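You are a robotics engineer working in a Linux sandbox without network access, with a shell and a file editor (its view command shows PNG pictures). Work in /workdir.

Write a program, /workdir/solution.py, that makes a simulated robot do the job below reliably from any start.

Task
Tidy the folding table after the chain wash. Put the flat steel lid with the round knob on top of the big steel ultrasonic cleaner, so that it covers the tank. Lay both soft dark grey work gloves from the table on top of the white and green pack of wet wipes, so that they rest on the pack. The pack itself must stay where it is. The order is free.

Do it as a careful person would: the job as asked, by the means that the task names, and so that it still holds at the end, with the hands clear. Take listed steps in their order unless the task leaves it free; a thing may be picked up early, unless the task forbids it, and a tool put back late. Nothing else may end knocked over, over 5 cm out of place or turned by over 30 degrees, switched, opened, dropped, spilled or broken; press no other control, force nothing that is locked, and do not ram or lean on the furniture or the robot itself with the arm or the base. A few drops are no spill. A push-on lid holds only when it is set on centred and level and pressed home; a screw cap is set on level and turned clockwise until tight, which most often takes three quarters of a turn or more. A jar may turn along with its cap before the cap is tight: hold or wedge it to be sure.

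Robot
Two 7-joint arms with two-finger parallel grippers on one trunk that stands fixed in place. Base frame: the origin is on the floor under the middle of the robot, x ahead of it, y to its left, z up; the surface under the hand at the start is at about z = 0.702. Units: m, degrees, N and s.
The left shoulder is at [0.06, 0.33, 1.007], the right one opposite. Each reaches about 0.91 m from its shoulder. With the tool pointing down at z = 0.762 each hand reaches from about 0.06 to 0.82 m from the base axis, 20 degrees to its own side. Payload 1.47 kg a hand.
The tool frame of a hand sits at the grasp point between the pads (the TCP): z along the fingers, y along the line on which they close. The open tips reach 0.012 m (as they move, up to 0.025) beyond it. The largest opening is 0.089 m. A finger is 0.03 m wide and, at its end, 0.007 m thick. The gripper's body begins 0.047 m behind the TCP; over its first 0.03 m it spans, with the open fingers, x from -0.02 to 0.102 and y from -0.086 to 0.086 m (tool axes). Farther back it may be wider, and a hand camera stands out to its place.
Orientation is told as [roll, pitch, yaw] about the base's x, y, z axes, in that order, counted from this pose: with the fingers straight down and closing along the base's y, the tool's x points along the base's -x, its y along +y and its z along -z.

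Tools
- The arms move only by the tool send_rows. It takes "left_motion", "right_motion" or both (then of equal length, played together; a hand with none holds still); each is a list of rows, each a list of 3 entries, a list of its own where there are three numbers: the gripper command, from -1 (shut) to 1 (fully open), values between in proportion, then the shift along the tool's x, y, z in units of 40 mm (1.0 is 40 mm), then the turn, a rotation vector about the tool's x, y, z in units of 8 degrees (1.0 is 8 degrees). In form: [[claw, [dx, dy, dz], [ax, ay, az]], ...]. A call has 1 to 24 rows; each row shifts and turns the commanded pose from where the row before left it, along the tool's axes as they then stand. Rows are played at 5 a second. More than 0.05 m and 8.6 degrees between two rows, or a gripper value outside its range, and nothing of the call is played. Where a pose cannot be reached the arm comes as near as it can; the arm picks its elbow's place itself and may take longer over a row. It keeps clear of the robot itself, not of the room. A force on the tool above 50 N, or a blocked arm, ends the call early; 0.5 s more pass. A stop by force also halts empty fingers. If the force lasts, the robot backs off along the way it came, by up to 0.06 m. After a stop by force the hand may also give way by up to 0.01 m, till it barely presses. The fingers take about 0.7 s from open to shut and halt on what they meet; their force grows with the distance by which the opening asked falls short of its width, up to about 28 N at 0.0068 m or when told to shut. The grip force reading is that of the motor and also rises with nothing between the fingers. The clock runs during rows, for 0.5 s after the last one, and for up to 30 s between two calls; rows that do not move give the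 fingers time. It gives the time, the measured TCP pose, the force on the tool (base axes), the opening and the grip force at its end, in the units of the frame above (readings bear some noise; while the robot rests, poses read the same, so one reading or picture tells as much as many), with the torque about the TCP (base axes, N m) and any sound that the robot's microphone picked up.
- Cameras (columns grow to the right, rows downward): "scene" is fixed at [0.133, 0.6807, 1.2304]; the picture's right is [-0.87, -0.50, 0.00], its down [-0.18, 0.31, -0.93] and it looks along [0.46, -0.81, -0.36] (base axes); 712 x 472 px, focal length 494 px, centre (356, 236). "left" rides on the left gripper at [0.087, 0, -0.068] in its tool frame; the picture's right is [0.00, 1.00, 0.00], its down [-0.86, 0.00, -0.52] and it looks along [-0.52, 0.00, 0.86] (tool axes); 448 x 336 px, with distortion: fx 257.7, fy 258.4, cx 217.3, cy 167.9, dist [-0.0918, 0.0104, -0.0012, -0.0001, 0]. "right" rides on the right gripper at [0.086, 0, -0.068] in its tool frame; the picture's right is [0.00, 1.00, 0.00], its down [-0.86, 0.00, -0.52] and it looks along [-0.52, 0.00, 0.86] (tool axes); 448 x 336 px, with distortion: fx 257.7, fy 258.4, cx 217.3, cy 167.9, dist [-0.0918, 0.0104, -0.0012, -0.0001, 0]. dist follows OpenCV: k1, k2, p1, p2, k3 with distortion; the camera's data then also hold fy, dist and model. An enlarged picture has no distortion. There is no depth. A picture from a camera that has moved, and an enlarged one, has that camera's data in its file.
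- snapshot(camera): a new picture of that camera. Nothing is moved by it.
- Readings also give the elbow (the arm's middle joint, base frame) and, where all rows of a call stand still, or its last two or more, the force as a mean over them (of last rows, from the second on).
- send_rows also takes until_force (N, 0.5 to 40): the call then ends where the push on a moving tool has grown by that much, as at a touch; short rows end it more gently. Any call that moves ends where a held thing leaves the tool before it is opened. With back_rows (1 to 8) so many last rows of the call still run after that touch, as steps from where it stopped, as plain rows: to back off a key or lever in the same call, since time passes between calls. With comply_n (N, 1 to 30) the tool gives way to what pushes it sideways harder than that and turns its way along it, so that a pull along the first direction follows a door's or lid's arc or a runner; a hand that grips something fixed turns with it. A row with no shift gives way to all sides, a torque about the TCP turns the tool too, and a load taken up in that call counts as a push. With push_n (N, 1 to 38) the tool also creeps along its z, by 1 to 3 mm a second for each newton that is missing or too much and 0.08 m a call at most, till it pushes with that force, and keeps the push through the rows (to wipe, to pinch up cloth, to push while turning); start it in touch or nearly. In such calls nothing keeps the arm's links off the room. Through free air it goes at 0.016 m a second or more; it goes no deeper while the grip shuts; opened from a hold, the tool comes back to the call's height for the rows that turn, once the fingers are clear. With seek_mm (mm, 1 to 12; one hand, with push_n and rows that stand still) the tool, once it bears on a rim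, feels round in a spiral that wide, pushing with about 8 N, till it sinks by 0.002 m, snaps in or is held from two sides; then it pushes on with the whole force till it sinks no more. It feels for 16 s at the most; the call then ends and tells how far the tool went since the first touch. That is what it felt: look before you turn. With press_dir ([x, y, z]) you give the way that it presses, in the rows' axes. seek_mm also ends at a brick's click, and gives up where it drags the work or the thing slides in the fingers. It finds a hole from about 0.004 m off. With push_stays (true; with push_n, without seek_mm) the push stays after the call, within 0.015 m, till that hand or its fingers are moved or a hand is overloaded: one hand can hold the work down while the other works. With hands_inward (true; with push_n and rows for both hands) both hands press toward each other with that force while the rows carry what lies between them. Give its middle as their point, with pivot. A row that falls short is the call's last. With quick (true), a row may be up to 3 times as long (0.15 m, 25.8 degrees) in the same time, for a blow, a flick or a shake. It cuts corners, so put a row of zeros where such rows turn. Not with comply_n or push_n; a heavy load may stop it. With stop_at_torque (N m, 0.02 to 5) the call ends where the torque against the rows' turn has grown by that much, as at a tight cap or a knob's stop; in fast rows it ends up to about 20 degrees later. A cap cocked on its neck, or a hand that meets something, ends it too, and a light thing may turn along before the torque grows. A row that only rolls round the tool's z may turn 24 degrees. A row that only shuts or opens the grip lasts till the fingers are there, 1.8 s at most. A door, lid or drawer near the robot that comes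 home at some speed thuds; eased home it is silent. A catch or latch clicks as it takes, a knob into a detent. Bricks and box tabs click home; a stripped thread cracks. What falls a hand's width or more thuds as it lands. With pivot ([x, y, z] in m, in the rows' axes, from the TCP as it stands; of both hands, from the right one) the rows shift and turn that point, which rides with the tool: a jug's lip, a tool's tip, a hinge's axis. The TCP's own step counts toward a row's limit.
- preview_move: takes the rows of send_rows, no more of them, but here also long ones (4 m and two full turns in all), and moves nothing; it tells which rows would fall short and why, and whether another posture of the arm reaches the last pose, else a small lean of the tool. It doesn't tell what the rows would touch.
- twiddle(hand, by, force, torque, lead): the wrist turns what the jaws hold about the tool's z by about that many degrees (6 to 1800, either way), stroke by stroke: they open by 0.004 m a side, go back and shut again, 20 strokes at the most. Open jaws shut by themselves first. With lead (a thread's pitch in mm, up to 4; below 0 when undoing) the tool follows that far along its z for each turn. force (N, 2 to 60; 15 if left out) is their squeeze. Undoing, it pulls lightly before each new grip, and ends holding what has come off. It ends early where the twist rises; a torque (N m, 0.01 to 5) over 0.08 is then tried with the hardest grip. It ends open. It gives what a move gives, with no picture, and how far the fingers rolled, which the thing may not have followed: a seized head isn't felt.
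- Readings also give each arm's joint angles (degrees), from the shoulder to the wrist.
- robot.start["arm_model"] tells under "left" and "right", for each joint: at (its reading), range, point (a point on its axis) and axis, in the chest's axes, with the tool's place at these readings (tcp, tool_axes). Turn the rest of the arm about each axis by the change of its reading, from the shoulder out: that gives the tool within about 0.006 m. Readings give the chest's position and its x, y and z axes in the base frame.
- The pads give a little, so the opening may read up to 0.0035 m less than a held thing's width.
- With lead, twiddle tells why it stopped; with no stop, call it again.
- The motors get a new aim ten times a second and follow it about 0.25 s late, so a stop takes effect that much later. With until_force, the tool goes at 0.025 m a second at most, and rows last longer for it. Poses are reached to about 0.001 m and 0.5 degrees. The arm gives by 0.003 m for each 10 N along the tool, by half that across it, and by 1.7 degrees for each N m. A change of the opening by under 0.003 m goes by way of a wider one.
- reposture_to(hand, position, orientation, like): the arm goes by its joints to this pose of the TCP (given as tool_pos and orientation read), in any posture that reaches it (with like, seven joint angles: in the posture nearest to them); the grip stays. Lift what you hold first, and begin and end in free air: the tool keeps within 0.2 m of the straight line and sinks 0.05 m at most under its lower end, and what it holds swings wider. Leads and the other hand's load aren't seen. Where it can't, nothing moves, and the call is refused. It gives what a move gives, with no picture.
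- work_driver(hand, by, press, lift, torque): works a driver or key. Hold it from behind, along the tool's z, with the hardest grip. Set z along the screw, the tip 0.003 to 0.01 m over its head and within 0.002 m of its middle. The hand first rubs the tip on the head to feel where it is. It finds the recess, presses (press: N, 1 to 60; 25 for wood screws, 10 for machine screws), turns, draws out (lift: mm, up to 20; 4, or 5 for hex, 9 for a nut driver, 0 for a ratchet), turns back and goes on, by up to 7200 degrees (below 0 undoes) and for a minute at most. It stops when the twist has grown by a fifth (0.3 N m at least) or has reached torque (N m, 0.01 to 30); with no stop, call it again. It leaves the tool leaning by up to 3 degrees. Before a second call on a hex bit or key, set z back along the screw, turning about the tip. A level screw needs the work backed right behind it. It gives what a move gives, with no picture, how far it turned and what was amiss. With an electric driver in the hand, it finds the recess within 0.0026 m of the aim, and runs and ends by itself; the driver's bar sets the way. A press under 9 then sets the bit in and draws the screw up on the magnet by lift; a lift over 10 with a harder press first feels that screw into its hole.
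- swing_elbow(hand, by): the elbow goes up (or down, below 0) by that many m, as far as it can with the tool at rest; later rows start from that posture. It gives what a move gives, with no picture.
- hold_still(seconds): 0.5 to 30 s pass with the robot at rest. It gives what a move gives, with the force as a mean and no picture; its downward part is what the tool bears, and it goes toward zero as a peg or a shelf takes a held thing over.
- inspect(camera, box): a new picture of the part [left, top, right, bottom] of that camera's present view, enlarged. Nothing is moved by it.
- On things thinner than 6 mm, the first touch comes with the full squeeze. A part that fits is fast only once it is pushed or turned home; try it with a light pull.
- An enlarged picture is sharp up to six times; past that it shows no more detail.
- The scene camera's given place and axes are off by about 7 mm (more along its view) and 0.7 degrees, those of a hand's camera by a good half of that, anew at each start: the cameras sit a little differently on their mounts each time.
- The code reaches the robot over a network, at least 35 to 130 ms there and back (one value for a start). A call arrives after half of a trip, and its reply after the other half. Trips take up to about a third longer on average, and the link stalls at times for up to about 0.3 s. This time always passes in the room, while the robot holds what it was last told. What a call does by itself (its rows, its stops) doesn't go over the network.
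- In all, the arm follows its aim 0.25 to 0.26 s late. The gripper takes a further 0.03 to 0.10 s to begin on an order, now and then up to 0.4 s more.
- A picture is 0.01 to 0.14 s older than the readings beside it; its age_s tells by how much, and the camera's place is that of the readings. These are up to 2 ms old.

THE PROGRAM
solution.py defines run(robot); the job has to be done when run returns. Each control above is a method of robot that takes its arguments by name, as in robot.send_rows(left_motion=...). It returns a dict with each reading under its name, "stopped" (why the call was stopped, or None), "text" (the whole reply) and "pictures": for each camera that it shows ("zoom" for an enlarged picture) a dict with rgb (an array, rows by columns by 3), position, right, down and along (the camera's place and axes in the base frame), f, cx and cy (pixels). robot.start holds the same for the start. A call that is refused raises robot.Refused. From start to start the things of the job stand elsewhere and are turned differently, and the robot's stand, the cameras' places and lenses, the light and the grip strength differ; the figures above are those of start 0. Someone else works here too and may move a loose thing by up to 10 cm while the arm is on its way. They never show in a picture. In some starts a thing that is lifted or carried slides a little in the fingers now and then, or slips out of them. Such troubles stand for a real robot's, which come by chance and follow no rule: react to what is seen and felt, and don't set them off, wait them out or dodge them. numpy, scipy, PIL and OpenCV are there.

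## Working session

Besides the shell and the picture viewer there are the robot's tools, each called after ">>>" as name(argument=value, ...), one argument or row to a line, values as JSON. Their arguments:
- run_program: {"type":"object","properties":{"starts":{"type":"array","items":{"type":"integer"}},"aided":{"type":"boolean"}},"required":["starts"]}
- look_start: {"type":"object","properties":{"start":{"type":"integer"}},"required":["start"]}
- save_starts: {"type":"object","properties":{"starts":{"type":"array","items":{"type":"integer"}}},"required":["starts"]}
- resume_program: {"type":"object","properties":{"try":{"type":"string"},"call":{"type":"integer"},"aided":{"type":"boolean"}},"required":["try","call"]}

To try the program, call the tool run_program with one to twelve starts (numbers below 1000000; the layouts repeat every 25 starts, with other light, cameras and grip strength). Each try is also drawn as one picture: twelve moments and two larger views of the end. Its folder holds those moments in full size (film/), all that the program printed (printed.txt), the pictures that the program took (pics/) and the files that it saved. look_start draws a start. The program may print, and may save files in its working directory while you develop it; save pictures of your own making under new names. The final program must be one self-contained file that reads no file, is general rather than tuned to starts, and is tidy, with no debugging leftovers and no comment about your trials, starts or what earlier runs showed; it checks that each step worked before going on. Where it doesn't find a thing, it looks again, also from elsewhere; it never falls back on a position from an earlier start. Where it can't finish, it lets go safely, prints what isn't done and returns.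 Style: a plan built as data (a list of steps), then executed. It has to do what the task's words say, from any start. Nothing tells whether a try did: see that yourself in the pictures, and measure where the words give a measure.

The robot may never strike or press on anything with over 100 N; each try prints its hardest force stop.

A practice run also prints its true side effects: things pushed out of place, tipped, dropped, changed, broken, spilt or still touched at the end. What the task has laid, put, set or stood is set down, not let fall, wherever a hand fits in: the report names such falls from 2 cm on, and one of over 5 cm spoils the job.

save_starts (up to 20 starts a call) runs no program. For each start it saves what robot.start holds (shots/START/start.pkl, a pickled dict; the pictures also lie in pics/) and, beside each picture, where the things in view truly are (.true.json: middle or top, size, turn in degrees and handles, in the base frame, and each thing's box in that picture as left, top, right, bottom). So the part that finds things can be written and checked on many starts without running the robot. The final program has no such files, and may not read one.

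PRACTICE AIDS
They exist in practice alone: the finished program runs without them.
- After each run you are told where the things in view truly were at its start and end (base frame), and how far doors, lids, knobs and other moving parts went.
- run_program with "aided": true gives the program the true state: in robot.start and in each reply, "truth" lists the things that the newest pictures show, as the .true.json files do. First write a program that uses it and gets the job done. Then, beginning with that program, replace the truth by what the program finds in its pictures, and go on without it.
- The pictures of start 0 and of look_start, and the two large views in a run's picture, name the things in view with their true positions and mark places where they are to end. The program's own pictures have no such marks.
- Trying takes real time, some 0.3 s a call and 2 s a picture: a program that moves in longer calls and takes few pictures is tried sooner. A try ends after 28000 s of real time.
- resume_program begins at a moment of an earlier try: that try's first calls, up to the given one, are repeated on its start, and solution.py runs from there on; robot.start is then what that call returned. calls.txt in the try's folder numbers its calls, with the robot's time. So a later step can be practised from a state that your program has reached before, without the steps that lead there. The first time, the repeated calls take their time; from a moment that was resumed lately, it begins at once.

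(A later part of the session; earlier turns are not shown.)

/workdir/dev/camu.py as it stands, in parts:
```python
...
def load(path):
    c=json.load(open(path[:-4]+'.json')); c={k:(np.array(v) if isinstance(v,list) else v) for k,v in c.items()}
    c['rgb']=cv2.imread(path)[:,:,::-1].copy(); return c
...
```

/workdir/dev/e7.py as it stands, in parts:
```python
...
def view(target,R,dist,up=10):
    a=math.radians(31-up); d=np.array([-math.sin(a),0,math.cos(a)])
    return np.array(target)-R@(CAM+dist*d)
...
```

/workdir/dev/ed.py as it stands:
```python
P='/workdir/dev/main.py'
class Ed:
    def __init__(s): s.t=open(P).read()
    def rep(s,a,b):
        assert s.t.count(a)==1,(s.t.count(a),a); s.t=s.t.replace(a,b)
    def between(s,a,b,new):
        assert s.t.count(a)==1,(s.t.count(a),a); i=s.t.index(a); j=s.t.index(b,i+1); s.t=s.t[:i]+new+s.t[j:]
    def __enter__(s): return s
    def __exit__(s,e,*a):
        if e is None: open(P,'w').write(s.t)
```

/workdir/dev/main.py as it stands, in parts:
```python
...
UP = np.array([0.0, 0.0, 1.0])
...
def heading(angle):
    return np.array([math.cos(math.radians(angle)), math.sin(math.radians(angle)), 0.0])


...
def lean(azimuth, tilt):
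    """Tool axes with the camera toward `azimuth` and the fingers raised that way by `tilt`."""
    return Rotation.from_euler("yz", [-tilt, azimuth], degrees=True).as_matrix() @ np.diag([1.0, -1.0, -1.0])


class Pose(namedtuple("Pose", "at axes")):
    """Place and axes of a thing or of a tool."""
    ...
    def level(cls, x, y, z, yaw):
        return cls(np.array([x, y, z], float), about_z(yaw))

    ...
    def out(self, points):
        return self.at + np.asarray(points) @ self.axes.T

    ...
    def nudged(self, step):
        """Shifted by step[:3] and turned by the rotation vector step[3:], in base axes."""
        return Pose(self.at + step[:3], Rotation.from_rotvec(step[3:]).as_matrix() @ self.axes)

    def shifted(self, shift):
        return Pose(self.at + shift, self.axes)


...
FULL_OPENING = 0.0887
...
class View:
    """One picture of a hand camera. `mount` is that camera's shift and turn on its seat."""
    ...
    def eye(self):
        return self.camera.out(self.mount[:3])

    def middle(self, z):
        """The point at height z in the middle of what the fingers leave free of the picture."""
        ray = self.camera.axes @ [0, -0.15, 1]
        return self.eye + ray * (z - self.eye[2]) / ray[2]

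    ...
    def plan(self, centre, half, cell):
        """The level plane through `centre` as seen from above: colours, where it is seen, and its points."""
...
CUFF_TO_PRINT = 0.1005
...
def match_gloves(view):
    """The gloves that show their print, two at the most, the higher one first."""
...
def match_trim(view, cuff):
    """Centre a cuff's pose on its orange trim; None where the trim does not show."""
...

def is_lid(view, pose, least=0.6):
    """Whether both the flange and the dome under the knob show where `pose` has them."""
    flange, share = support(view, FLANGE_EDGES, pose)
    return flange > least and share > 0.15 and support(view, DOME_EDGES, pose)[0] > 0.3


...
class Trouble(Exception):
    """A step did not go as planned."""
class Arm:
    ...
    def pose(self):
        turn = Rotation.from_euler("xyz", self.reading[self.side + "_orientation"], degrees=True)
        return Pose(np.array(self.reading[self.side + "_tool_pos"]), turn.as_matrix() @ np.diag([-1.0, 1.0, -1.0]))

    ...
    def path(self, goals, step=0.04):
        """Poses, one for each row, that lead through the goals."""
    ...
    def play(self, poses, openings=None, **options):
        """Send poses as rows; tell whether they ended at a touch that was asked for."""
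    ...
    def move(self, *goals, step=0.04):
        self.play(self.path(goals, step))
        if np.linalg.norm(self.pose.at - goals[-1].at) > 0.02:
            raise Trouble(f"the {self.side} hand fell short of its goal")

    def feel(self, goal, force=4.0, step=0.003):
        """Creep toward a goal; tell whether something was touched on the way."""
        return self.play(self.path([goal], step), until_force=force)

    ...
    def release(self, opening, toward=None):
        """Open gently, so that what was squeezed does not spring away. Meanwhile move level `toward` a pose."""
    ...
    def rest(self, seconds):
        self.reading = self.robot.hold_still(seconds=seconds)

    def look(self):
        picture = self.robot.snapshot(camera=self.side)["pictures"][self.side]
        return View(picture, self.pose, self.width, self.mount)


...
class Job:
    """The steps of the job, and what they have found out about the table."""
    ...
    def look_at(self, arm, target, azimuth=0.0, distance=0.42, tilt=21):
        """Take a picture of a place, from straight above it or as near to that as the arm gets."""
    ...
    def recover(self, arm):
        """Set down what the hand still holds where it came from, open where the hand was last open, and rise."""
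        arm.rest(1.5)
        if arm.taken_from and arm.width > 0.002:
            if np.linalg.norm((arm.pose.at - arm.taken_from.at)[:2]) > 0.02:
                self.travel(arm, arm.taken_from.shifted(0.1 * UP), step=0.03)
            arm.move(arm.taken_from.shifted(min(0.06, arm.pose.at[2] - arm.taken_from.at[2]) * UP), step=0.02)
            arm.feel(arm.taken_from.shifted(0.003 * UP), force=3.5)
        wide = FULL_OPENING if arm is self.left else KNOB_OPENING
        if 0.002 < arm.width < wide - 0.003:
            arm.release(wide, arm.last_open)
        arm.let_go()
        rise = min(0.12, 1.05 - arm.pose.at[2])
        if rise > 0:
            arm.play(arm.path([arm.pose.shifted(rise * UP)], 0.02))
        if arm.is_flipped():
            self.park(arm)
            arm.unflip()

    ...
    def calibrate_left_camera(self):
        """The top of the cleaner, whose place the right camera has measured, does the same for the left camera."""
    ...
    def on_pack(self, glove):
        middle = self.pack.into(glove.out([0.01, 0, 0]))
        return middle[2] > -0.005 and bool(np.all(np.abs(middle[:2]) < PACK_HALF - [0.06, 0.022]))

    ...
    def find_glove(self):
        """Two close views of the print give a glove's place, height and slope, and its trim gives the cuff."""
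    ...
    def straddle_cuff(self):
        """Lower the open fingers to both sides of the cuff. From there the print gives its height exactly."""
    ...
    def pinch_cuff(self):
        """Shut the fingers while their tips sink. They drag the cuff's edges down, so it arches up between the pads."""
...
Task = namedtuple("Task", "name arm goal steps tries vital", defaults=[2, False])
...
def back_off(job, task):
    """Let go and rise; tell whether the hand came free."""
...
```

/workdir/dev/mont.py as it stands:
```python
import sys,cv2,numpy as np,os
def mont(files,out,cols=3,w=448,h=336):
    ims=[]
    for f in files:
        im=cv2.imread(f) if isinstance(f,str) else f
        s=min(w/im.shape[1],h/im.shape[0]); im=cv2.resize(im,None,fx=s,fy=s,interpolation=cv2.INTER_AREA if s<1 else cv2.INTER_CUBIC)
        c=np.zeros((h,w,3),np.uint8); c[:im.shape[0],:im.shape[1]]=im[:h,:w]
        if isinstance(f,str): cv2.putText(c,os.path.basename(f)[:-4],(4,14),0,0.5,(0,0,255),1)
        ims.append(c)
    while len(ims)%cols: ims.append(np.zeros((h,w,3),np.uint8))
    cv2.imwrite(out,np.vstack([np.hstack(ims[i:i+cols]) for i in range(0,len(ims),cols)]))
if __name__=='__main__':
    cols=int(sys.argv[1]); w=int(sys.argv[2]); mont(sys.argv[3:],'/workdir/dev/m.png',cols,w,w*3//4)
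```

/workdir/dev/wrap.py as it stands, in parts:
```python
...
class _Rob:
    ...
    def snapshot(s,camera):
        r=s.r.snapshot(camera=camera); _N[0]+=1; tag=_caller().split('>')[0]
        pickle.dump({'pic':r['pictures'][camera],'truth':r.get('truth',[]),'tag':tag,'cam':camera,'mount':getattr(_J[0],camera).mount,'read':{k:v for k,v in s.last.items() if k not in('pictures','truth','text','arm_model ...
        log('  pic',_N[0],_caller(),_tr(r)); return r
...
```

View /workdir/dev/m.png

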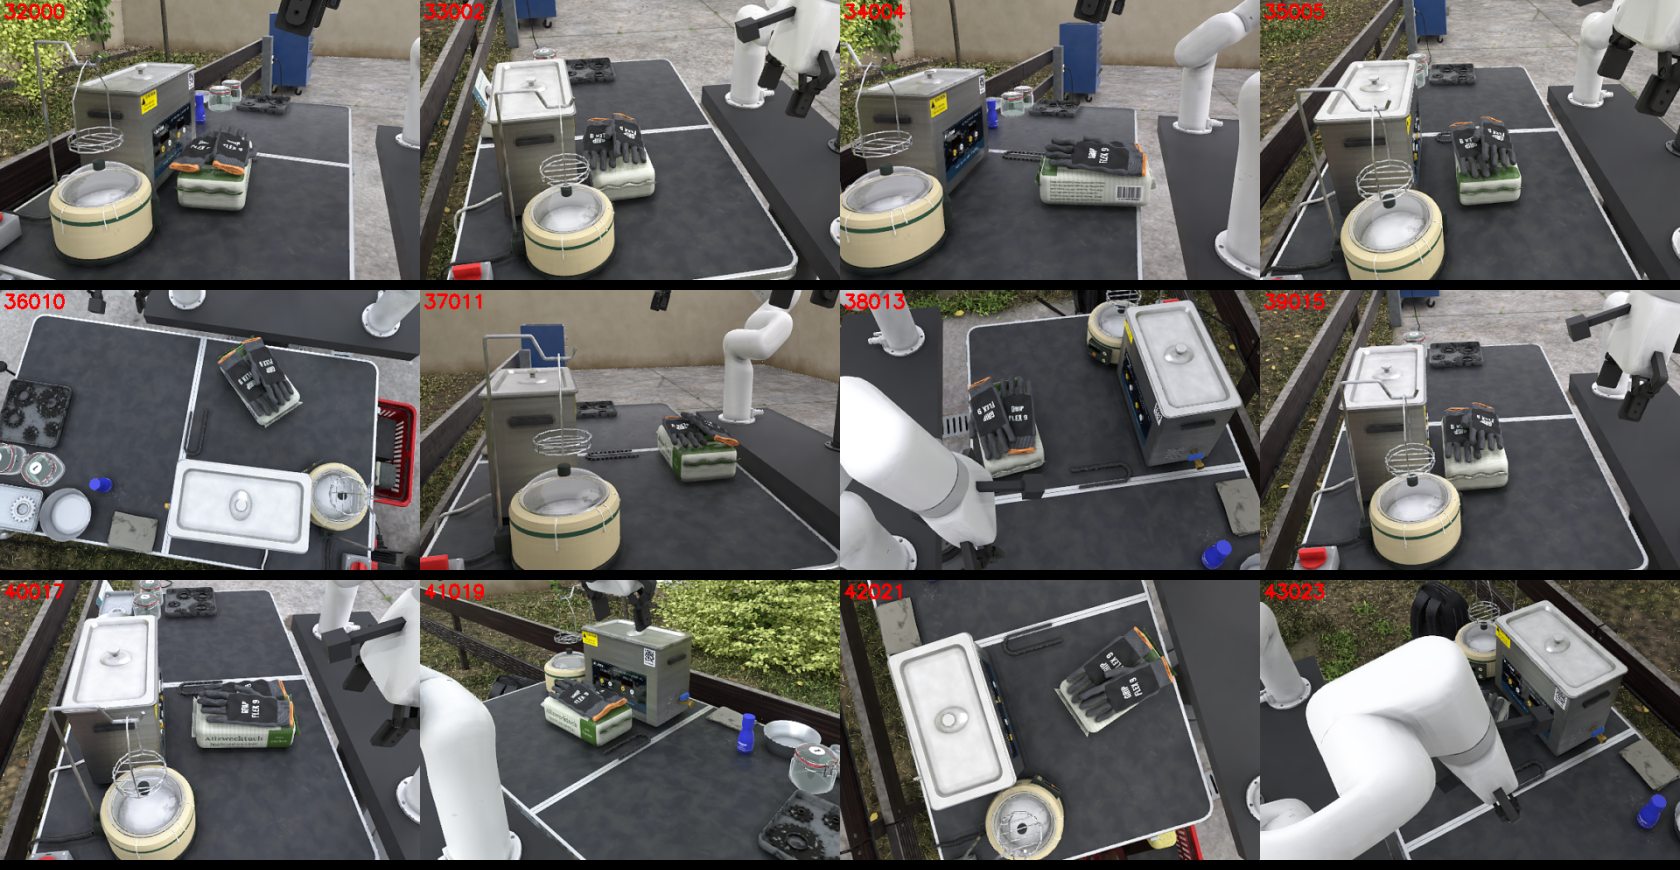

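View /workdir/runs/046_start33002/film.png

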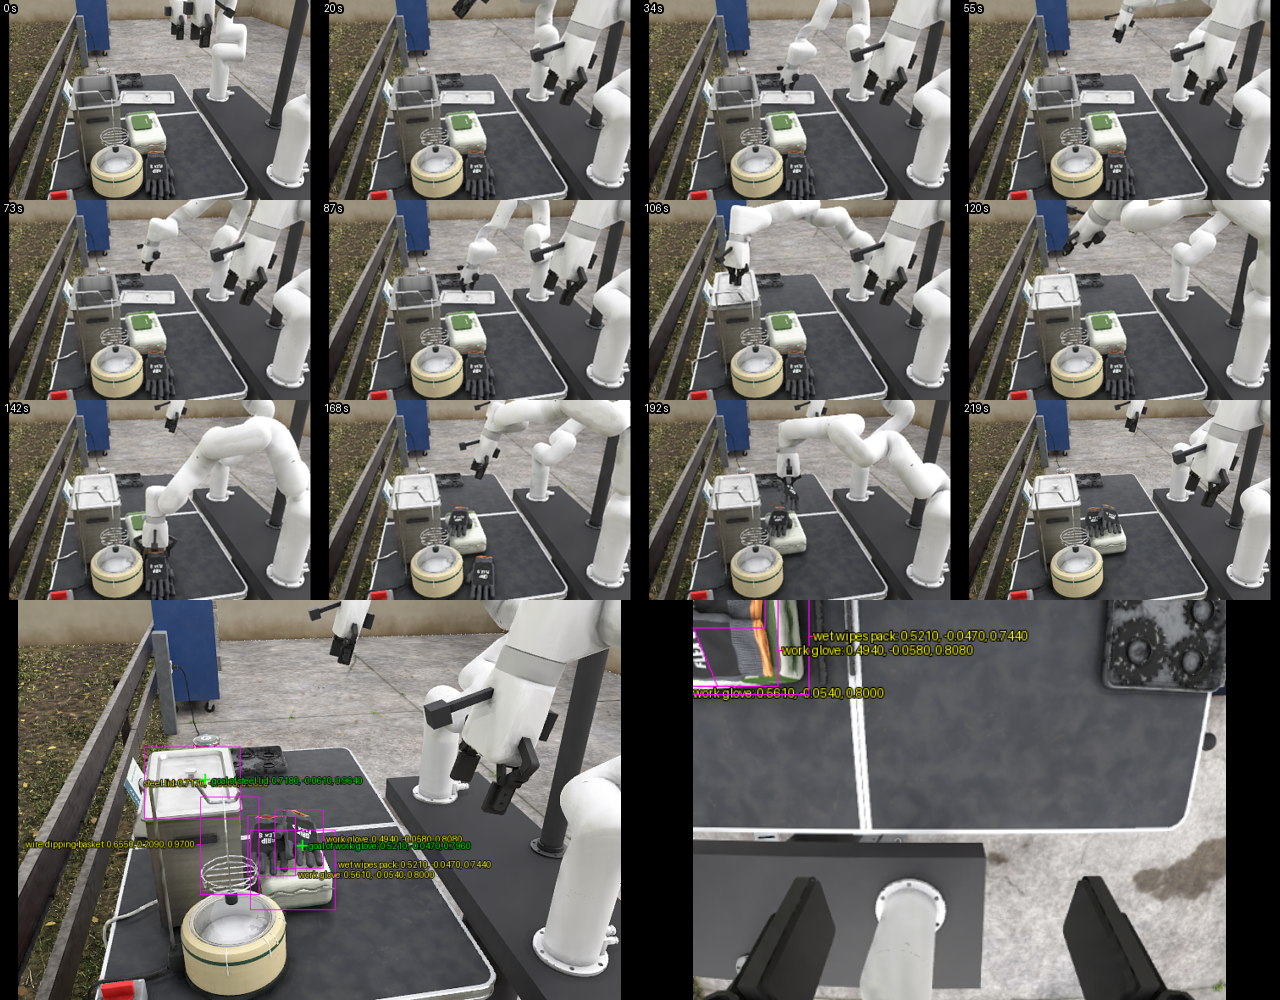

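View /workdir/runs/046_start43023/film.png

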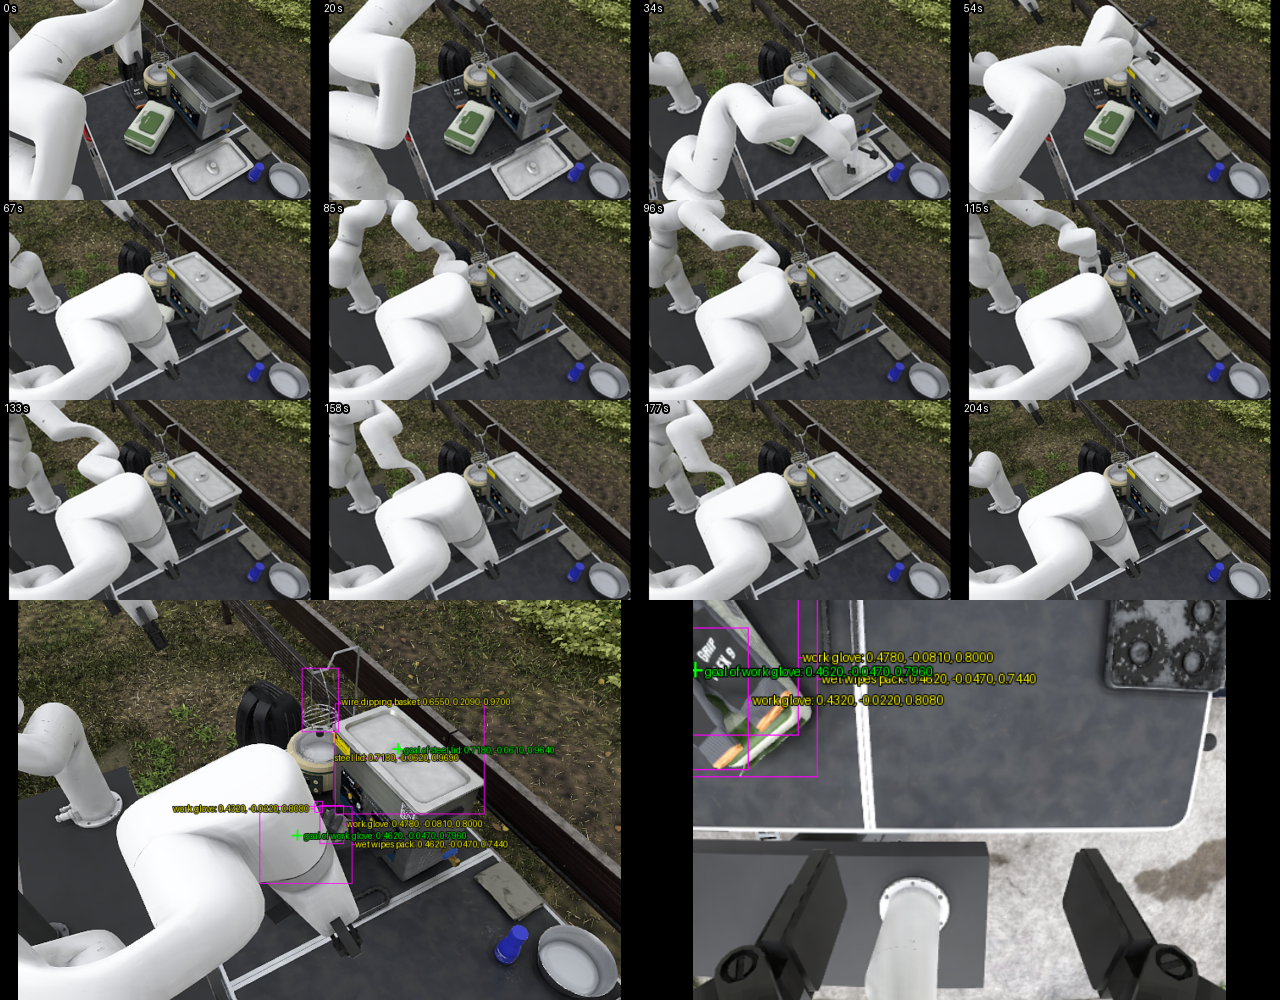

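```bash
cd /workdir; ls runs/046_start43023/pics | grep png | tr '\n' ' '; echo; ls runs/046_start41019/pics | grep png | tr '\n' ' '; echo; awk '{printf "%s:%s:%s ", $1,$2,substr($4,1,4)}' runs/046_start43023/calls.txt | cut -c1130-; echo; for d in runs/045_* runs/046_*; do echo -n "${d: -5}:$(wc -l < $d/calls.txt) "; done; echo; ls runs/046_start41019/film
```

```text
000_left.png 000_right.png 000_scene.png 001_left.png 005_right.png 007_right.png 010_right.png 012_right.png 013_right.png 016_right.png 018_right.png 019_right.png 022_right.png 024_right.png 026_right.png 030_right.png 033_right.png 037_right.png 039_right.png 047_right.png 051_left.png 053_left.png 054_left.png 057_left.png 059_left.png 061_left.png 062_left.png 065_left.png 068_left.png 071_left.png 087_left.png 088_left.png 090_left.png 093_left.png 096_left.png 110_left.png 111_left.png 113_left.png 116_left.png 124_left.png 126_left.png 128_left.png 132_left.png 145_left.png 149_right.png 
000_left.png 000_right.png 000_scene.png 001_left.png 005_right.png 007_right.png 010_right.png 012_right.png 013_right.png 016_right.png 018_right.png 019_right.png 022_right.png 024_right.png 026_right.png 030_right.png 033_right.png 037_right.png 040_right.png 048_right.png 049_right.png 051_right.png 053_right.png 057_right.png 060_right.png 064_right.png 066_right.png 076_right.png 080_left.png 082_left.png 083_left.png 086_left.png 088_left.png 090_left.png 091_left.png 094_left.png 097_left.png 100_left.png 115_left.png 116_left.png 118_left.png 120_left.png 124_left.png 139_left.png 142_right.png 
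2.7:send 88:144.2:send 89:144.2:snap 90:145.2:snap 91:148.2:send 92:148.3:snap 93:150.2:send 94:150.2:snap 95:152.7:send 96:154.1:send 97:155.2:send 98:158.2:send 99:160.6:send 100:161.7:send 101:161.8:snap 102:163.6:send 103:163.7:snap 104:165.5:send 105:165.5:snap 106:167.4:send 107:170.2:send 108:170.2:snap 109:172.6:send 110:175.9:send 111:176.8:send 112:178.2:send 113:181.8:send 114:183.2:send 115:187.1:send 116:190.1:send 117:191.8:send 118:193.2:send 119:193.3:snap 120:197.1:send 121:200.6:send 122:200.7:snap 123:204.2:send 

20001:95 21003:96 22006:96 23008:98 24009:94 25012:93 26014:108 27016:107 28018:95 29020:95 30022:129 31007:110 32000:132 33002:131 34004:128 35005:93 36010:94 37011:99 38013:110 39015:95 40017:94 41019:117 42021:103 43023:123 
00_0s.png
01_21s.png
02_36s.png
03_52s.png
04_65s.png
05_82s.png
06_95s.png
07_114s.png
08_128s.png
09_154s.png
10_175s.png
11_195s.png
```

```bash
cd /workdir; P=runs/046_start43023/pics; Q=runs/046_start41019/pics; python dev/mont.py 4 400 $P/061_left.png $P/071_left.png $P/087_left.png $P/090_left.png $P/096_left.png $P/110_left.png $P/116_left.png $P/145_left.png $Q/040_right.png $Q/048_right.png $Q/076_right.png $Q/139_left.png
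```

```text
(no output)
```

View /workdir/dev/m.png

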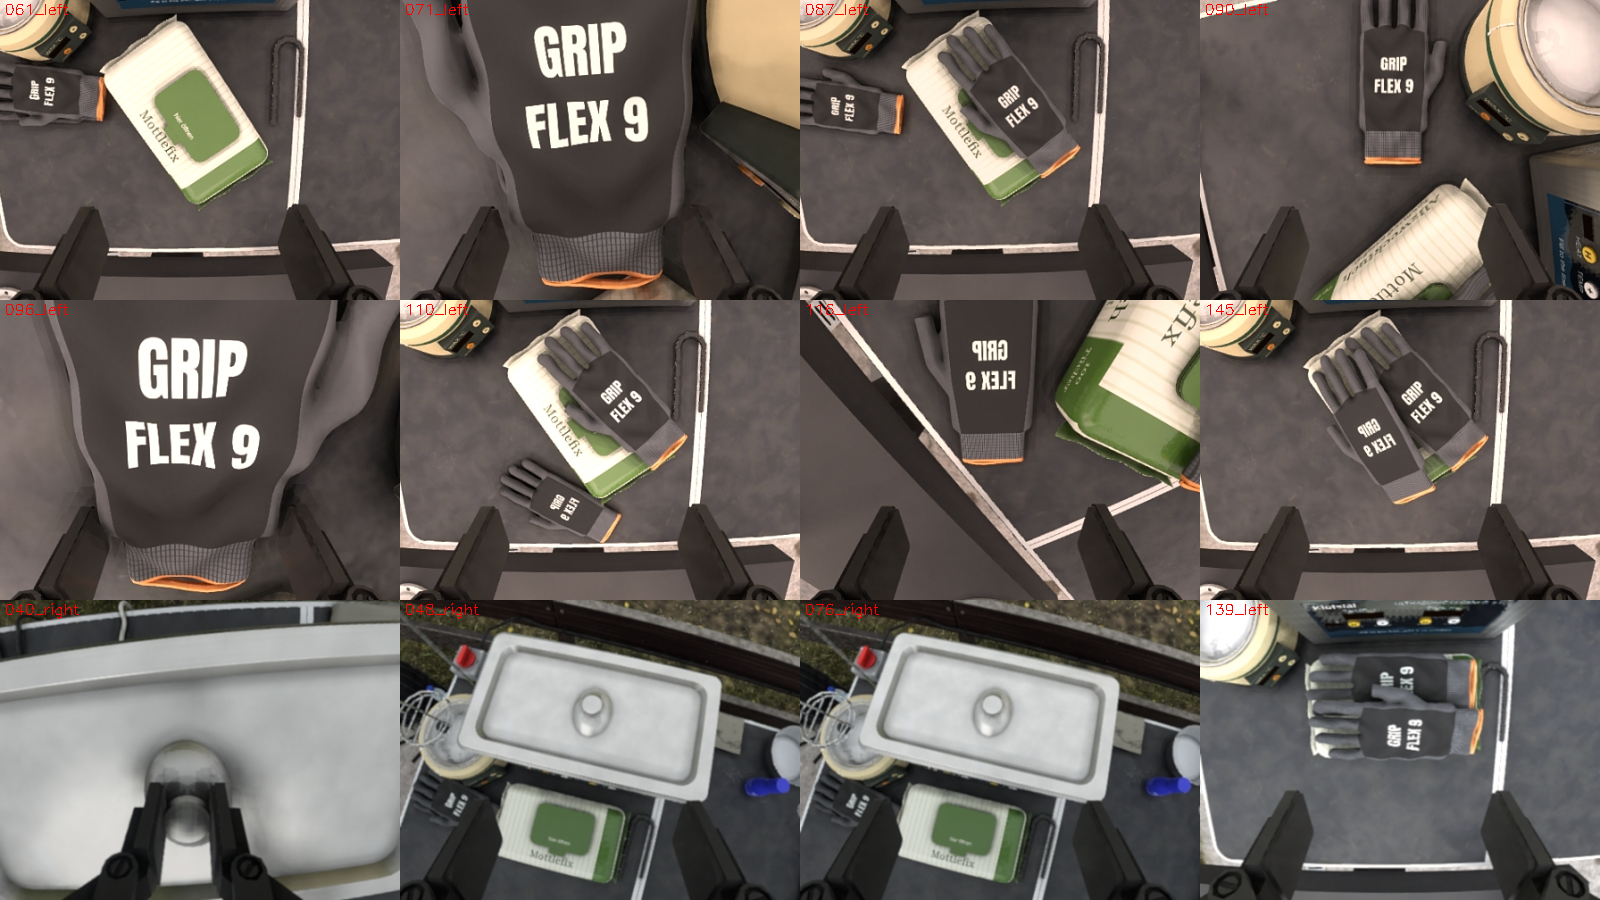

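```bash
cd /workdir; cat > dev/laid.py <<'E'
import glob,json,sys,numpy as np,os
sys.path.insert(0,'/workdir/dev')
from mont import mont
import cv2
extra=[]
for d in sys.argv[1:]:
    js=sorted(glob.glob(d+'/pics/*_left.json'))
    if len(js)<3: continue
    J=[json.load(open(j)) for j in js]
    last=J[-1]
    same=[j for j,x in zip(js,J) if np.linalg.norm(np.array(x['position'])-last['position'])<0.012 and np.dot(x['along'],last['along'])>0.999 and np.dot(x['right'],last['right'])>0.999]
    nums=[int(os.path.basename(j)[:3]) for j in same]
    keep=[j for j,n in zip(same,nums) if n-1 not in nums]
    print(os.path.basename(d),len(keep),end=' | ')
    if len(keep)>3:
        for j in keep[1:]:
            im=cv2.imread(j[:-4]+'png'); cv2.putText(im,os.path.basename(d)[-6:]+' '+os.path.basename(j)[:3],(4,20),0,0.7,(0,0,255),2); extra.append(im)
print()
if extra: mont(extra[:24],'/workdir/dev/m.png',6,270,203)
E
python dev/laid.py runs/043_* runs/045_* runs/046_*
```

```text
043_start10005 3 | 043_start11007 3 | 043_start12022 3 | 043_start13015 3 | 043_start14002 3 | 043_start2005 3 | 043_start8007 3 | 043_start9022 3 | 045_start20001 3 | 045_start21003 3 | 045_start22006 3 | 045_start23008 3 | 045_start24009 3 | 045_start25012 3 | 045_start26014 3 | 045_start27016 3 | 045_start28018 3 | 045_start29020 3 | 045_start30022 3 | 045_start31007 3 | 046_start32000 4 | 046_start33002 3 | 046_start34004 3 | 046_start35005 3 | 046_start36010 3 | 046_start37011 3 | 046_start38013 3 | 046_start39015 3 | 046_start40017 3 | 046_start41019 3 | 046_start42021 3 | 046_start43023 4 | 
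```

View /workdir/dev/m.png

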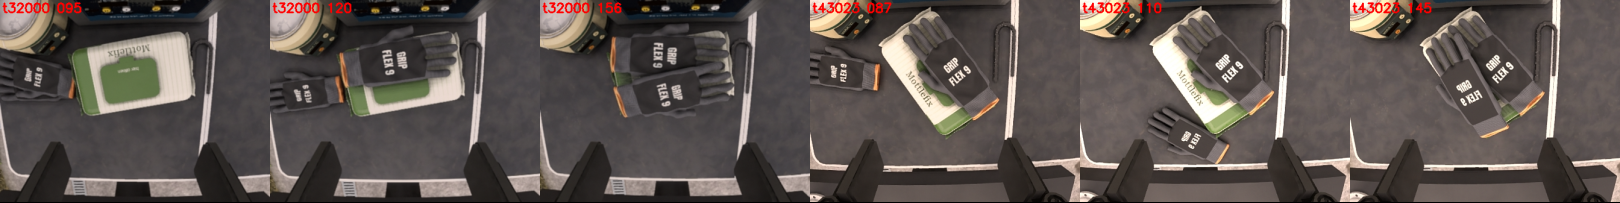

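```bash
cd /workdir/dev; cp main.py main_v9.py; cat py0.py; echo ------; cat py1.py; cat > pz0.py <<'E'


def run(robot):
    job = Job(robot); arm = job.left; arm.opening = 0
    def tell(tag):
        t = robot.snapshot(camera="left")
        print(tag, np.round(arm.pose.at, 3), arm.reading["left_orientation"], "w", arm.width, "F", arm.reading["left_ft_force"],
              [(x["centre"], x.get("top_z")) for x in t.get("truth", []) if "glove" in x["name"]])
    tell("held")
    arm.release(FULL_OPENING); tell("open")
    arm.move(arm.pose.shifted(0.03 * UP), step=0.015); tell("up3")
    arm.move(arm.pose.shifted(0.06 * UP), step=0.015); tell("up9")
E
cat main.py pz0.py > ../solution.py
```

```text
def setup9(robot):
    R=_Rob(robot); j=Job(R); a=j.left
    j.rim=Pose.level(.718,-.061,.964,92); j.pot=Pose.level(.652,.208,.812,0); j.pack=Pose.level(.356,-.0904,.792,6)
    j.glove=Pose.level(.479,.213,.7185,78); a.mount=np.array([0.1,3.6,3.4,-1.3,-1.6,-0.1])/1000
    return j,a
def quick(j,a):
    v=j.look_at(a,j.glove.out([-.045,0,0]),j.glove.yaw,.23,2)
    gs=[g for g in match_gloves(v) if not j.on_pack(g)]
    if not gs:
        v=j.look_at(a,j.glove.out([-.045,0,0]),j.glove.yaw,.36,10); gs=[g for g in match_gloves(v) if not j.on_pack(g)]
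    g=gs[0]
    g=Pose(v.eye+(g.at-v.eye)*(.7185-v.eye[2])/(g.at[2]-v.eye[2]),g.axes); j.glove=g
    c=Pose(g.out([-CUFF_TO_PRINT,0,0]),g.axes); j.cuff=match_trim(v,c) or c
def gl(a): return min([t for t in a.reading.get('truth',[]) if t['name']=='work glove'],key=lambda t:t['centre'][2],default={'top_z':0,'centre':[0,0,0]})
OP=[0.08, 0.072, 0.064, 0.056, 0.046, 0.035, 0.024, 0.012, 0, 0, 0]
def cycle(j,a,rng,tilt,depth,prof,bias,aside=0,turn=0,mid=None,ops=OP):
    quick(j,a); c=j.cuff; ax=c.axes@lean(turn,tilt); tips=c.out([depth/1000,aside/1000,0]); tips[2]=TABLE_Z+.014*math.sin(math.radians(abs(tilt)))
    G=Pose(tips-tip_reach(FULL_OPENING)*ax[:,2],ax)
    j.travel(a,G.shifted(.03*UP),step=.025,opening=FULL_OPENING); a.move(G.shifted(.008*UP),step=.01); t=a.feel(G.shifted(-.004*UP),force=2.5,step=.0015); s=a.pose
    h=lambda o: np.interp(o*1000,*zip(*sorted(prof)))/1000
    at=lambda o: s.shifted(s.axes@[0,bias*(FULL_OPENING-max(o,.012))/2,tip_reach(FULL_OPENING)-tip_reach(o)]+h(o)*UP)
    if h(FULL_OPENING)>.001: a.play([at(FULL_OPENING)]*2)
    note=''
    if mid:
        o1=[o for o in ops if o>mid]+[mid,mid]; a.play([at(o) for o in o1],o1); L=a.reading; a.look()
        note='mid %d F %s w %s gf %s top %s'%(_N[0],L['left_ft_force'],L['left_gripper_width'],L['left_grasp_force'],gl(a)['top_z']); ops=[o for o in ops if o<mid]
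    a.play([at(o) for o in ops],ops)
    w0,F,top=a.width,a.lift,gl(a)['top_z']; P=a.pose; good=.0095<w0<.0168 and F<9; w1=''
    if good:
        a.move(P.shifted(.05*UP),step=.025); w1=a.width
        B=Pose(np.r_[.44+rng.uniform(-.01,.01),.16+rng.uniform(-.01,.01),P.at[2]+.005],lean(85+rng.uniform(-8,8),tilt)); a.move(B.shifted(.03*UP),B,step=.02)
        j.glove=Pose.level(*(a.pose.at+.065*heading(a.pose.yaw))[:2],.7185,a.pose.yaw); a.release(FULL_OPENING)
    else: a.look(); a.play([P.shifted(.003*UP)]); a.release(FULL_OPENING,s)
    log('CYC',_N[0],'tilt',tilt,'dep',depth,'prof',prof,'bias',bias,'aside',aside,'turn',turn,'T' if t else '-','F',F,'w',w0,w1,'top',top,note,'' if good else 'BAD')
    a.move(a.pose.shifted(.05*UP),step=.025)
def loop(robot,cases,seed=0):
    j,a=setup9(robot); rng=np.random.default_rng(seed); errs=0
    for k,c in enumerate(cases):
        try: cycle(j,a,rng,**c)
        except Exception as e:
            log('X',k,repr(e)[:100]); errs+=1
            if errs>3: return
            try: a.release(FULL_OPENING); a.move(a.pose.shifted(.05*UP),step=.025)
            except Exception: pass
            if a.width<.07: log('X jammed'); return
------
PR=[[(0,0),(90,0)],[(56,0),(80,4)],[(50,0),(80,7)],[(0,-2),(80,-2),(89,0)]]
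def run(robot):
    loop(robot,[dict(tilt=t,depth=d,prof=p,bias=b) for b in (-1,1,-1,1) for t,d in ((0,36),(0,28),(8,36)) for p in PR])
```

>>> resume_program(
  try="046_start43023",
  call=85,
  aided=true,
)

```text
start 43023: the program ran to its end; ended at 145 s after 7 calls; force stops 0; side effects: glove is still touched; picture: runs/047_start43023/film.png
truly, at the start (base frame, m): steel lid middle [0.608, -0.35, 0.716], turned -90.0 degrees; cleaner rim top [0.718, -0.061, 0.964], turned -88.0 degrees; work glove middle [0.506, 0.204, 0.726]; wet wipes pack middle [0.462, -0.047, 0.744], turned -146.0 degrees; work glove middle [0.501, 0.212, 0.71]; wire dipping basket middle [0.655, 0.209, 0.97], turned -90.0 degrees; wipes flap middle [0.461, -0.061, 0.791], turned to -0.0 degrees (shut 0.0, open 150.0); dome lid middle [0.655, 0.209, 0.833], turned -90.0 degrees; heat button middle [0.631, 0.007, 0.802], slid to -0.0 (shut 0.0, open 0.002); temperature button middle [0.632, -0.031, 0.802], slid to -0.0 (shut 0.0, open 0.002)
truly, at the end (base frame, m): steel lid middle [0.718, -0.062, 0.969], turned 2.0 degrees; cleaner rim top [0.718, -0.061, 0.964], turned -88.0 degrees; work glove middle [0.478, -0.08, 0.8]; wet wipes pack middle [0.462, -0.047, 0.744], turned -146.0 degrees; work glove middle [0.427, -0.03, 0.859]; wipes flap middle [0.461, -0.061, 0.791], turned to -0.0 degrees (shut 0.0, open 150.0); length of bicycle chain middle [0.456, -0.2, 0.705], turned 0.0 degrees; three chain link middle [0.482, -0.2, 0.705], turned to -0.0 degrees (shut 0.0, open 80.0); five chain link middle [0.507, -0.2, 0.705], turned to -0.0 degrees (shut 0.0, open 80.0); six chain link middle [0.52, -0.2, 0.705], turned to -0.0 degrees (shut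 0.0, open 80.0); seven chain link middle [0.533, -0.2, 0.705], turned to -0.0 degrees (shut 0.0, open 80.0); twenty-four chain link middle [0.469, -0.247, 0.705], turned to -0.0 degrees (shut 0.0, open 80.0); twenty-three chain link middle [0.482, -0.247, 0.705], turned to 0.0 degrees (shut 0.0, open 80.0); eight chain link middle [0.545, -0.2, 0.705], turned to -0.0 degrees (shut 0.0, open 80.0); twenty-two chain link middle [0.494, -0.247, 0.705], turned to 0.0 degrees (shut 0.0, open 80.0); nine chain link middle [0.558, -0.2, 0.705], turned to -0.0 degrees (shut 0.0, open 80.0)
truly, parts that move: wipes flap turns from 0 (shut) to 150 (open) degrees: -0 at the start, -0 to -0 on the way, -0 at the end; heat button slides from 0 (shut) to 2 (open) mm: -0 at the start, -0 to -0 on the way, -0 at the end; temperature button slides from 0 (shut) to 2 (open) mm: -0 at the start, -0 to -0 on the way, -0 at the end; drain valve turns from 0 (shut) to 90 (open) degrees: -0 at the start, -0 to -0 on the way, 0 at the end; time button slides from 0 (shut) to 2 (open) mm: -0 at the start, -0 to -0 on the way, -0 at the end; run button slides from 0 (shut) to 2 (open) mm: -0 at the start, -0 to -0 on the way, -0 at the end; fifteen chain link turns from 0 (shut) to 80 (open) degrees: -0 at the start, -0 to -0 on the way, -0 at the end; seventeen chain link turns from 0 (shut) to 80 (open) degrees: -0 at the start, -0 to -0 on the way, -0 at the end
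held [ 0.378 -0.059  0.818] [0.0, 15.1, -151.2] w 0.0125 F [-0.4, -0.7, 1.3] [([0.475, -0.078, 0.8], 0.81), ([0.436, -0.031, 0.819], 0.84)]
open [ 0.378 -0.059  0.818] [0.1, 15.1, -151.1] w 0.0889 F [0.6, 0.1, 0.7] [([0.478, -0.08, 0.8], 0.81), ([0.436, -0.035, 0.813], 0.827)]
up3 [ 0.378 -0.058  0.848] [0.1, 15.1, -151.1] w 0.0889 F [-0.7, -1.1, -1.1] [([0.478, -0.08, 0.8], 0.81), ([0.436, -0.035, 0.825], 0.846)]
up9 [ 0.378 -0.058  0.908] [0.1, 15.1, -151.1] w 0.0889 F [-0.6, 0.4, 0.1] [([0.478, -0.08, 0.8], 0.811), ([0.427, -0.03, 0.859], 0.906)]
```

```bash
cd /workdir; cp dev/main.py solution.py; ls runs/047_start43023/pics | grep png | tail -6; python dev/mont.py 4 420 $(ls runs/047_start43023/pics/*_left.png | tail -4)
```

```text
107_left.png
110_left.png
112_left.png
114_left.png
```

View /workdir/dev/m.png

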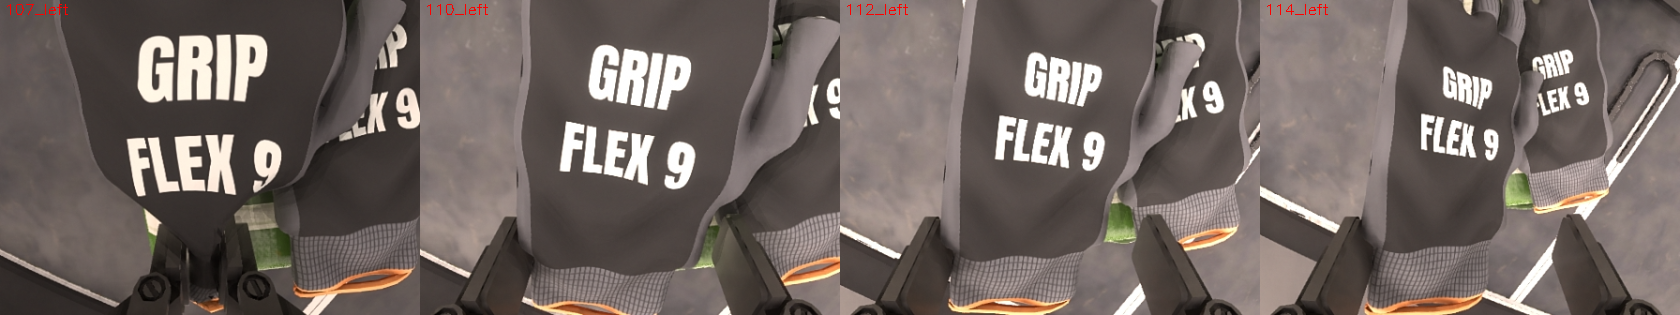

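```bash
cd /workdir/dev; cat > pz1.py <<'E'


def run(robot):
    job = Job(robot); arm = job.left; arm.opening = 0
    def top():
        t = robot.snapshot(camera="left")
        g = max([x for x in t["truth"] if "glove" in x["name"]], key=lambda x: x["top_z"])
        return g["centre"], g["top_z"]
    def test(tag):
        a = top(); arm.move(home.shifted(0.035 * UP), step=0.012); b = top()
        print(tag, a, b, "STUCK" if b[1] > a[1] + 0.006 else "free")
        arm.move(home, step=0.012)
        return b[1] > a[1] + 0.006
    home = arm.pose
    arm.release(FULL_OPENING)
    fwd = heading(home.yaw); side = home.axes[:, 1]
    def wait(): arm.rest(3)
    def flutter(): arm.play([home] * 12, [0.07, 0.07, FULL_OPENING, FULL_OPENING] * 3)
    def shake(v, n=4, quick=False):
        def f(): arm.play([home.shifted(v), home.shifted(v), home.shifted(-v), home.shifted(-v)] * n + [home, home])
        return f
    def hop(h):
        def f(): arm.play([home.shifted(h * UP), home.shifted(h * UP), home, home] * 4)
        return f
    def twist():
        arm.play([home.nudged(np.r_[0, 0, 0, 0, 0, a]) for a in (0.13, 0.26, 0.13, 0, -0.13, -0.26, -0.13, 0) * 2])
    def pitch():
        arm.play([home.nudged(np.r_[0, 0, 0.003, a * side]) for a in (0.12, 0.24, 0.12, 0, -0.12, -0.24, -0.12, 0) * 2])
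    for tag, f in [("wait", wait), ("flutter", flutter), ("side", shake(0.008 * side)), ("fwd", shake(0.012 * fwd)), ("hop", hop(0.025)), ("twist", twist), ("pitch", pitch)]:
        f()
        if not test(tag):
            break
E
cat main.py pz1.py > ../solution.py
```

```text
(no output)
```

>>> resume_program(
  try="046_start43023",
  call=85,
  aided=true,
)

```text
start 43023: the program ran to its end; ended at 153 s after 11 calls; force stops 0; side effects: none; picture: runs/048_start43023/film.png
truly, at the start (base frame, m): steel lid middle [0.608, -0.35, 0.716], turned -90.0 degrees; cleaner rim top [0.718, -0.061, 0.964], turned -88.0 degrees; work glove middle [0.506, 0.204, 0.726]; wet wipes pack middle [0.462, -0.047, 0.744], turned -146.0 degrees; work glove middle [0.501, 0.212, 0.71]; wire dipping basket middle [0.655, 0.209, 0.97], turned -90.0 degrees; wipes flap middle [0.461, -0.061, 0.791], turned to -0.0 degrees (shut 0.0, open 150.0); dome lid middle [0.655, 0.209, 0.833], turned -90.0 degrees; heat button middle [0.631, 0.007, 0.802], slid to -0.0 (shut 0.0, open 0.002); temperature button middle [0.632, -0.031, 0.802], slid to -0.0 (shut 0.0, open 0.002)
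truly, at the end (base frame, m): steel lid middle [0.718, -0.062, 0.969], turned 2.0 degrees; cleaner rim top [0.718, -0.061, 0.964], turned -88.0 degrees; work glove middle [0.479, -0.082, 0.8]; wet wipes pack middle [0.462, -0.047, 0.744], turned -146.0 degrees; work glove middle [0.438, -0.035, 0.811]; wipes flap middle [0.461, -0.061, 0.791], turned to -0.0 degrees (shut 0.0, open 150.0); length of bicycle chain middle [0.456, -0.2, 0.705], turned 0.0 degrees; three chain link middle [0.482, -0.2, 0.705], turned to -0.0 degrees (shut 0.0, open 80.0); five chain link middle [0.507, -0.2, 0.705], turned to -0.0 degrees (shut 0.0, open 80.0); seven chain link middle [0.533, -0.2, 0.705], turned to -0.0 degrees (shut 0.0, open 80.0); twenty-four chain link middle [0.469, -0.247, 0.705], turned to -0.0 degrees (shut 0.0, open 80.0); twenty-three chain link middle [0.482, -0.247, 0.705], turned to 0.0 degrees (shut 0.0, open 80.0); eight chain link middle [0.545, -0.2, 0.705], turned to -0.0 degrees (shut 0.0, open 80.0); twenty-two chain link middle [0.494, -0.247, 0.705], turned to 0.0 degrees (shut 0.0, open 80.0); twenty-one chain link middle [0.507, -0.248, 0.705], turned to 0.0 degrees (shut 0.0, open 80.0); nine chain link middle [0.558, -0.2, 0.705], turned to -0.0 degrees (shut 0.0, open 80.0)
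truly, parts that move: wipes flap turns from 0 (shut) to 150 (open) degrees: -0 at the start, -0 to -0 on the way, -0 at the end; heat button slides from 0 (shut) to 2 (open) mm: -0 at the start, -0 to -0 on the way, -0 at the end; temperature button slides from 0 (shut) to 2 (open) mm: -0 at the start, -0 to -0 on the way, -0 at the end; three chain link turns from 0 (shut) to 80 (open) degrees: -0 at the start, -0 to -0 on the way, -0 at the end; five chain link turns from 0 (shut) to 80 (open) degrees: -0 at the start, -0 to -0 on the way, -0 at the end; six chain link turns from 0 (shut) to 80 (open) degrees: -0 at the start, -0 to -0 on the way, -0 at the end; twenty-four chain link turns from 0 (shut) to 80 (open) degrees: -0 at the start, -0 to -0 on the way, -0 at the end; seven chain link turns from 0 (shut) to 80 (open) degrees: -0 at the start, -0 to -0 on the way, -0 at the end
wait ([0.436, -0.036, 0.813], 0.827) ([0.435, -0.036, 0.827], 0.849) STUCK
flutter ([0.438, -0.035, 0.811], 0.834) ([0.438, -0.035, 0.811], 0.834) free
```

```bash
cd /workdir/dev; cp main.py ../solution.py; cat > t31.py <<'E'
import glob,json,cv2,numpy as np,main as M
def V(j):
    d=json.load(open(j)); d['rgb']=cv2.imread(j[:-4]+'png')[:,:,::-1]
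    return M.View(d,M.Pose(np.array(d['position'])+[0,0,-5.],np.eye(3)),0.08,np.zeros(6))
def agree(low,high,z):
    half=0.35*(low.eye[2]-z)
    g=[v.plan(low.middle(z),half,half/30)[0].mean(axis=2).ravel() for v in (low,high)]
    return np.corrcoef(g)[0,1]
zs=np.arange(.72,.86,.002)
for run,n,prs in (('047',4,[(1,2),(1,3)]),('048',4,[(0,1),(2,3)])):
    js=[j for j in sorted(glob.glob(f'../runs/{run}_start43023/pics/*_left.json')) if 'true' not in j][-n:]
    for a,b in prs:
        lo,hi=V(js[a]),V(js[b]); c=np.array([agree(lo,hi,z) for z in zs])
        print(run,js[a][-13:],js[b][-13:],'rise %.3f'%(hi.eye[2]-lo.eye[2]),'best z %.3f c %.2f'%(zs[c.argmax()],c.max()),'on pack c %.2f'%c[(zs>.792)&(zs<.845)].max())
E
python t31.py
```

```text
047 110_left.json 112_left.json rise 0.030 best z 0.776 c 0.70 on pack c 0.69
047 110_left.json 114_left.json rise 0.090 best z 0.720 c 0.43 on pack c 0.30
048 111_left.json 113_left.json rise 0.035 best z 0.778 c 0.75 on pack c 0.73
048 116_left.json 119_left.json rise 0.036 best z 0.820 c 0.97 on pack c 0.97
```

```bash
cd /workdir/dev; python - <<'E'
from ed import Ed
with Ed() as e:
    e.rep('''def is_lid(view, pose, least=0.6):
''','''def stillness(low, high, z):
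    """How well two views, one from above the other, agree on cloth that lies at rest at about the height z."""
    def agreement(level):
        half = 0.35 * (low.eye[2] - level)
        plans = [view.plan(low.middle(level), half, half / 30)[0].mean(axis=2).ravel() for view in (low, high)]
        return np.corrcoef(plans)[0, 1]

    return max(map(agreement, z + np.arange(-0.03, 0.025, 0.002)))


def is_lid(view, pose, least=0.6):
''')
    e.rep('''        arm.release(FULL_OPENING)
        arm.move(arm.pose.shifted(0.09 * UP), step=0.015)
''','''        arm.release(FULL_OPENING)
        self.leave_glove()
        arm.move(arm.pose.shifted(0.05 * UP), step=0.015)

    def leave_glove(self):
        """Rise a little. Where the glove clings to a finger and comes along, lower it again and work the fingers."""
        arm, bed = self.left, self.left.pose
        for _ in range(4):
            low = arm.look()
            arm.move(bed.shifted(0.04 * UP), step=0.012)
            if stillness(low, arm.look(), bed.at[2]) > 0.87:
                return
            arm.feel(bed, force=2.5)
            arm.play([arm.pose] * 12, [0.07, 0.07, FULL_OPENING, FULL_OPENING] * 3)
        raise Trouble("the glove clings to a finger")
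''')
    e.rep('''            arm.release(wide, arm.last_open)
''','''            arm.release(wide, arm.last_open)
            if arm is self.left:
                self.leave_glove()
''')
E
cat > pz2.py <<'E'


_still = stillness
_L = []
def stillness(low, high, z):
    c = _still(low, high, z); _L.append((round(c, 2), low.top, high.top)); return c
def _look(self):
    r = self.robot.snapshot(camera=self.side)
    v = View(r["pictures"][self.side], self.pose, self.width, self.mount)
    gs = [x for x in r.get("truth", []) if "glove" in x["name"] and x["centre"][1] > 0.03]
    v.top = gs[0]["top_z"] if gs else None
    return v
Arm.look = _look
def harness(robot, forces, seed):
    j = Job(robot); a = j.left; rng = np.random.default_rng(seed)
    j.rim = Pose.level(.718, -.061, .964, 92); j.pot = Pose.level(.652, .208, .812, 0); j.pack = Pose.level(.462, -.047, .792, -146)
    j.lid = Pose.level(.718, -.062, .965, 2 + 90); j.calibrate_left_camera()
    j.glove = Pose.level(.48, .21, .7185, 80); errs = 0
    for k, F in enumerate(forces):
        del _L[:]
        try:
            v = j.look_at(a, j.glove.out([-.045, 0, 0]), j.glove.yaw, .23, 2)
            gs = [g for g in match_gloves(v) if not j.on_pack(g)]
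            if gs:
                g = gs[0]; j.glove = g = Pose(v.eye + (g.at - v.eye) * (.7185 - v.eye[2]) / (g.at[2] - v.eye[2]), g.axes)
                c = Pose(g.out([-CUFF_TO_PRINT, 0, 0]), g.axes); j.cuff = match_trim(v, c) or c
            else:
                j.find_glove()
            j.straddle_cuff(); j.pinch_cuff(); P = a.pose; a.move(P.shifted(.05 * UP), step=.025)
            B = Pose(np.r_[.43 + rng.uniform(-.01, .01), .21 + rng.uniform(-.01, .01), .7365], lean(85 + rng.uniform(-8, 8), 15))
            a.move(B.shifted(.03 * UP), B, step=.02)
            if F:
                a.feel(B.shifted(-.02 * UP), force=F, step=.002); f = a.lift; a.move(B, step=.005)
            w = a.width
            j.glove = Pose.level(*(a.pose.at + .065 * heading(a.pose.yaw))[:2], .7185, a.pose.yaw)
            a.release(FULL_OPENING); j.leave_glove()
            print(k, "F", F, "w", w, " ".join("%.2f/%+.0f" % (c, 1000 * ((h or 0) - (l or 0))) for c, l, h in _L))
        except Trouble as t:
            print(k, "F", F, "X", str(t)[:60], " ".join("%.2f/%+.0f" % (c, 1000 * ((h or 0) - (l or 0))) for c, l, h in _L)); errs += 1
            del _L[:]
            if errs > 6 or not back_off(j, Task("h", a, None, [])): return
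            print("   rec", _L)
def run(robot):
    harness(robot, [0, 10, 20, 30] * 8, 0)
E
cat main.py pz2.py > ../solution.py; awk 'length>120{print FNR}' main.py
```

```text
(no output)
```

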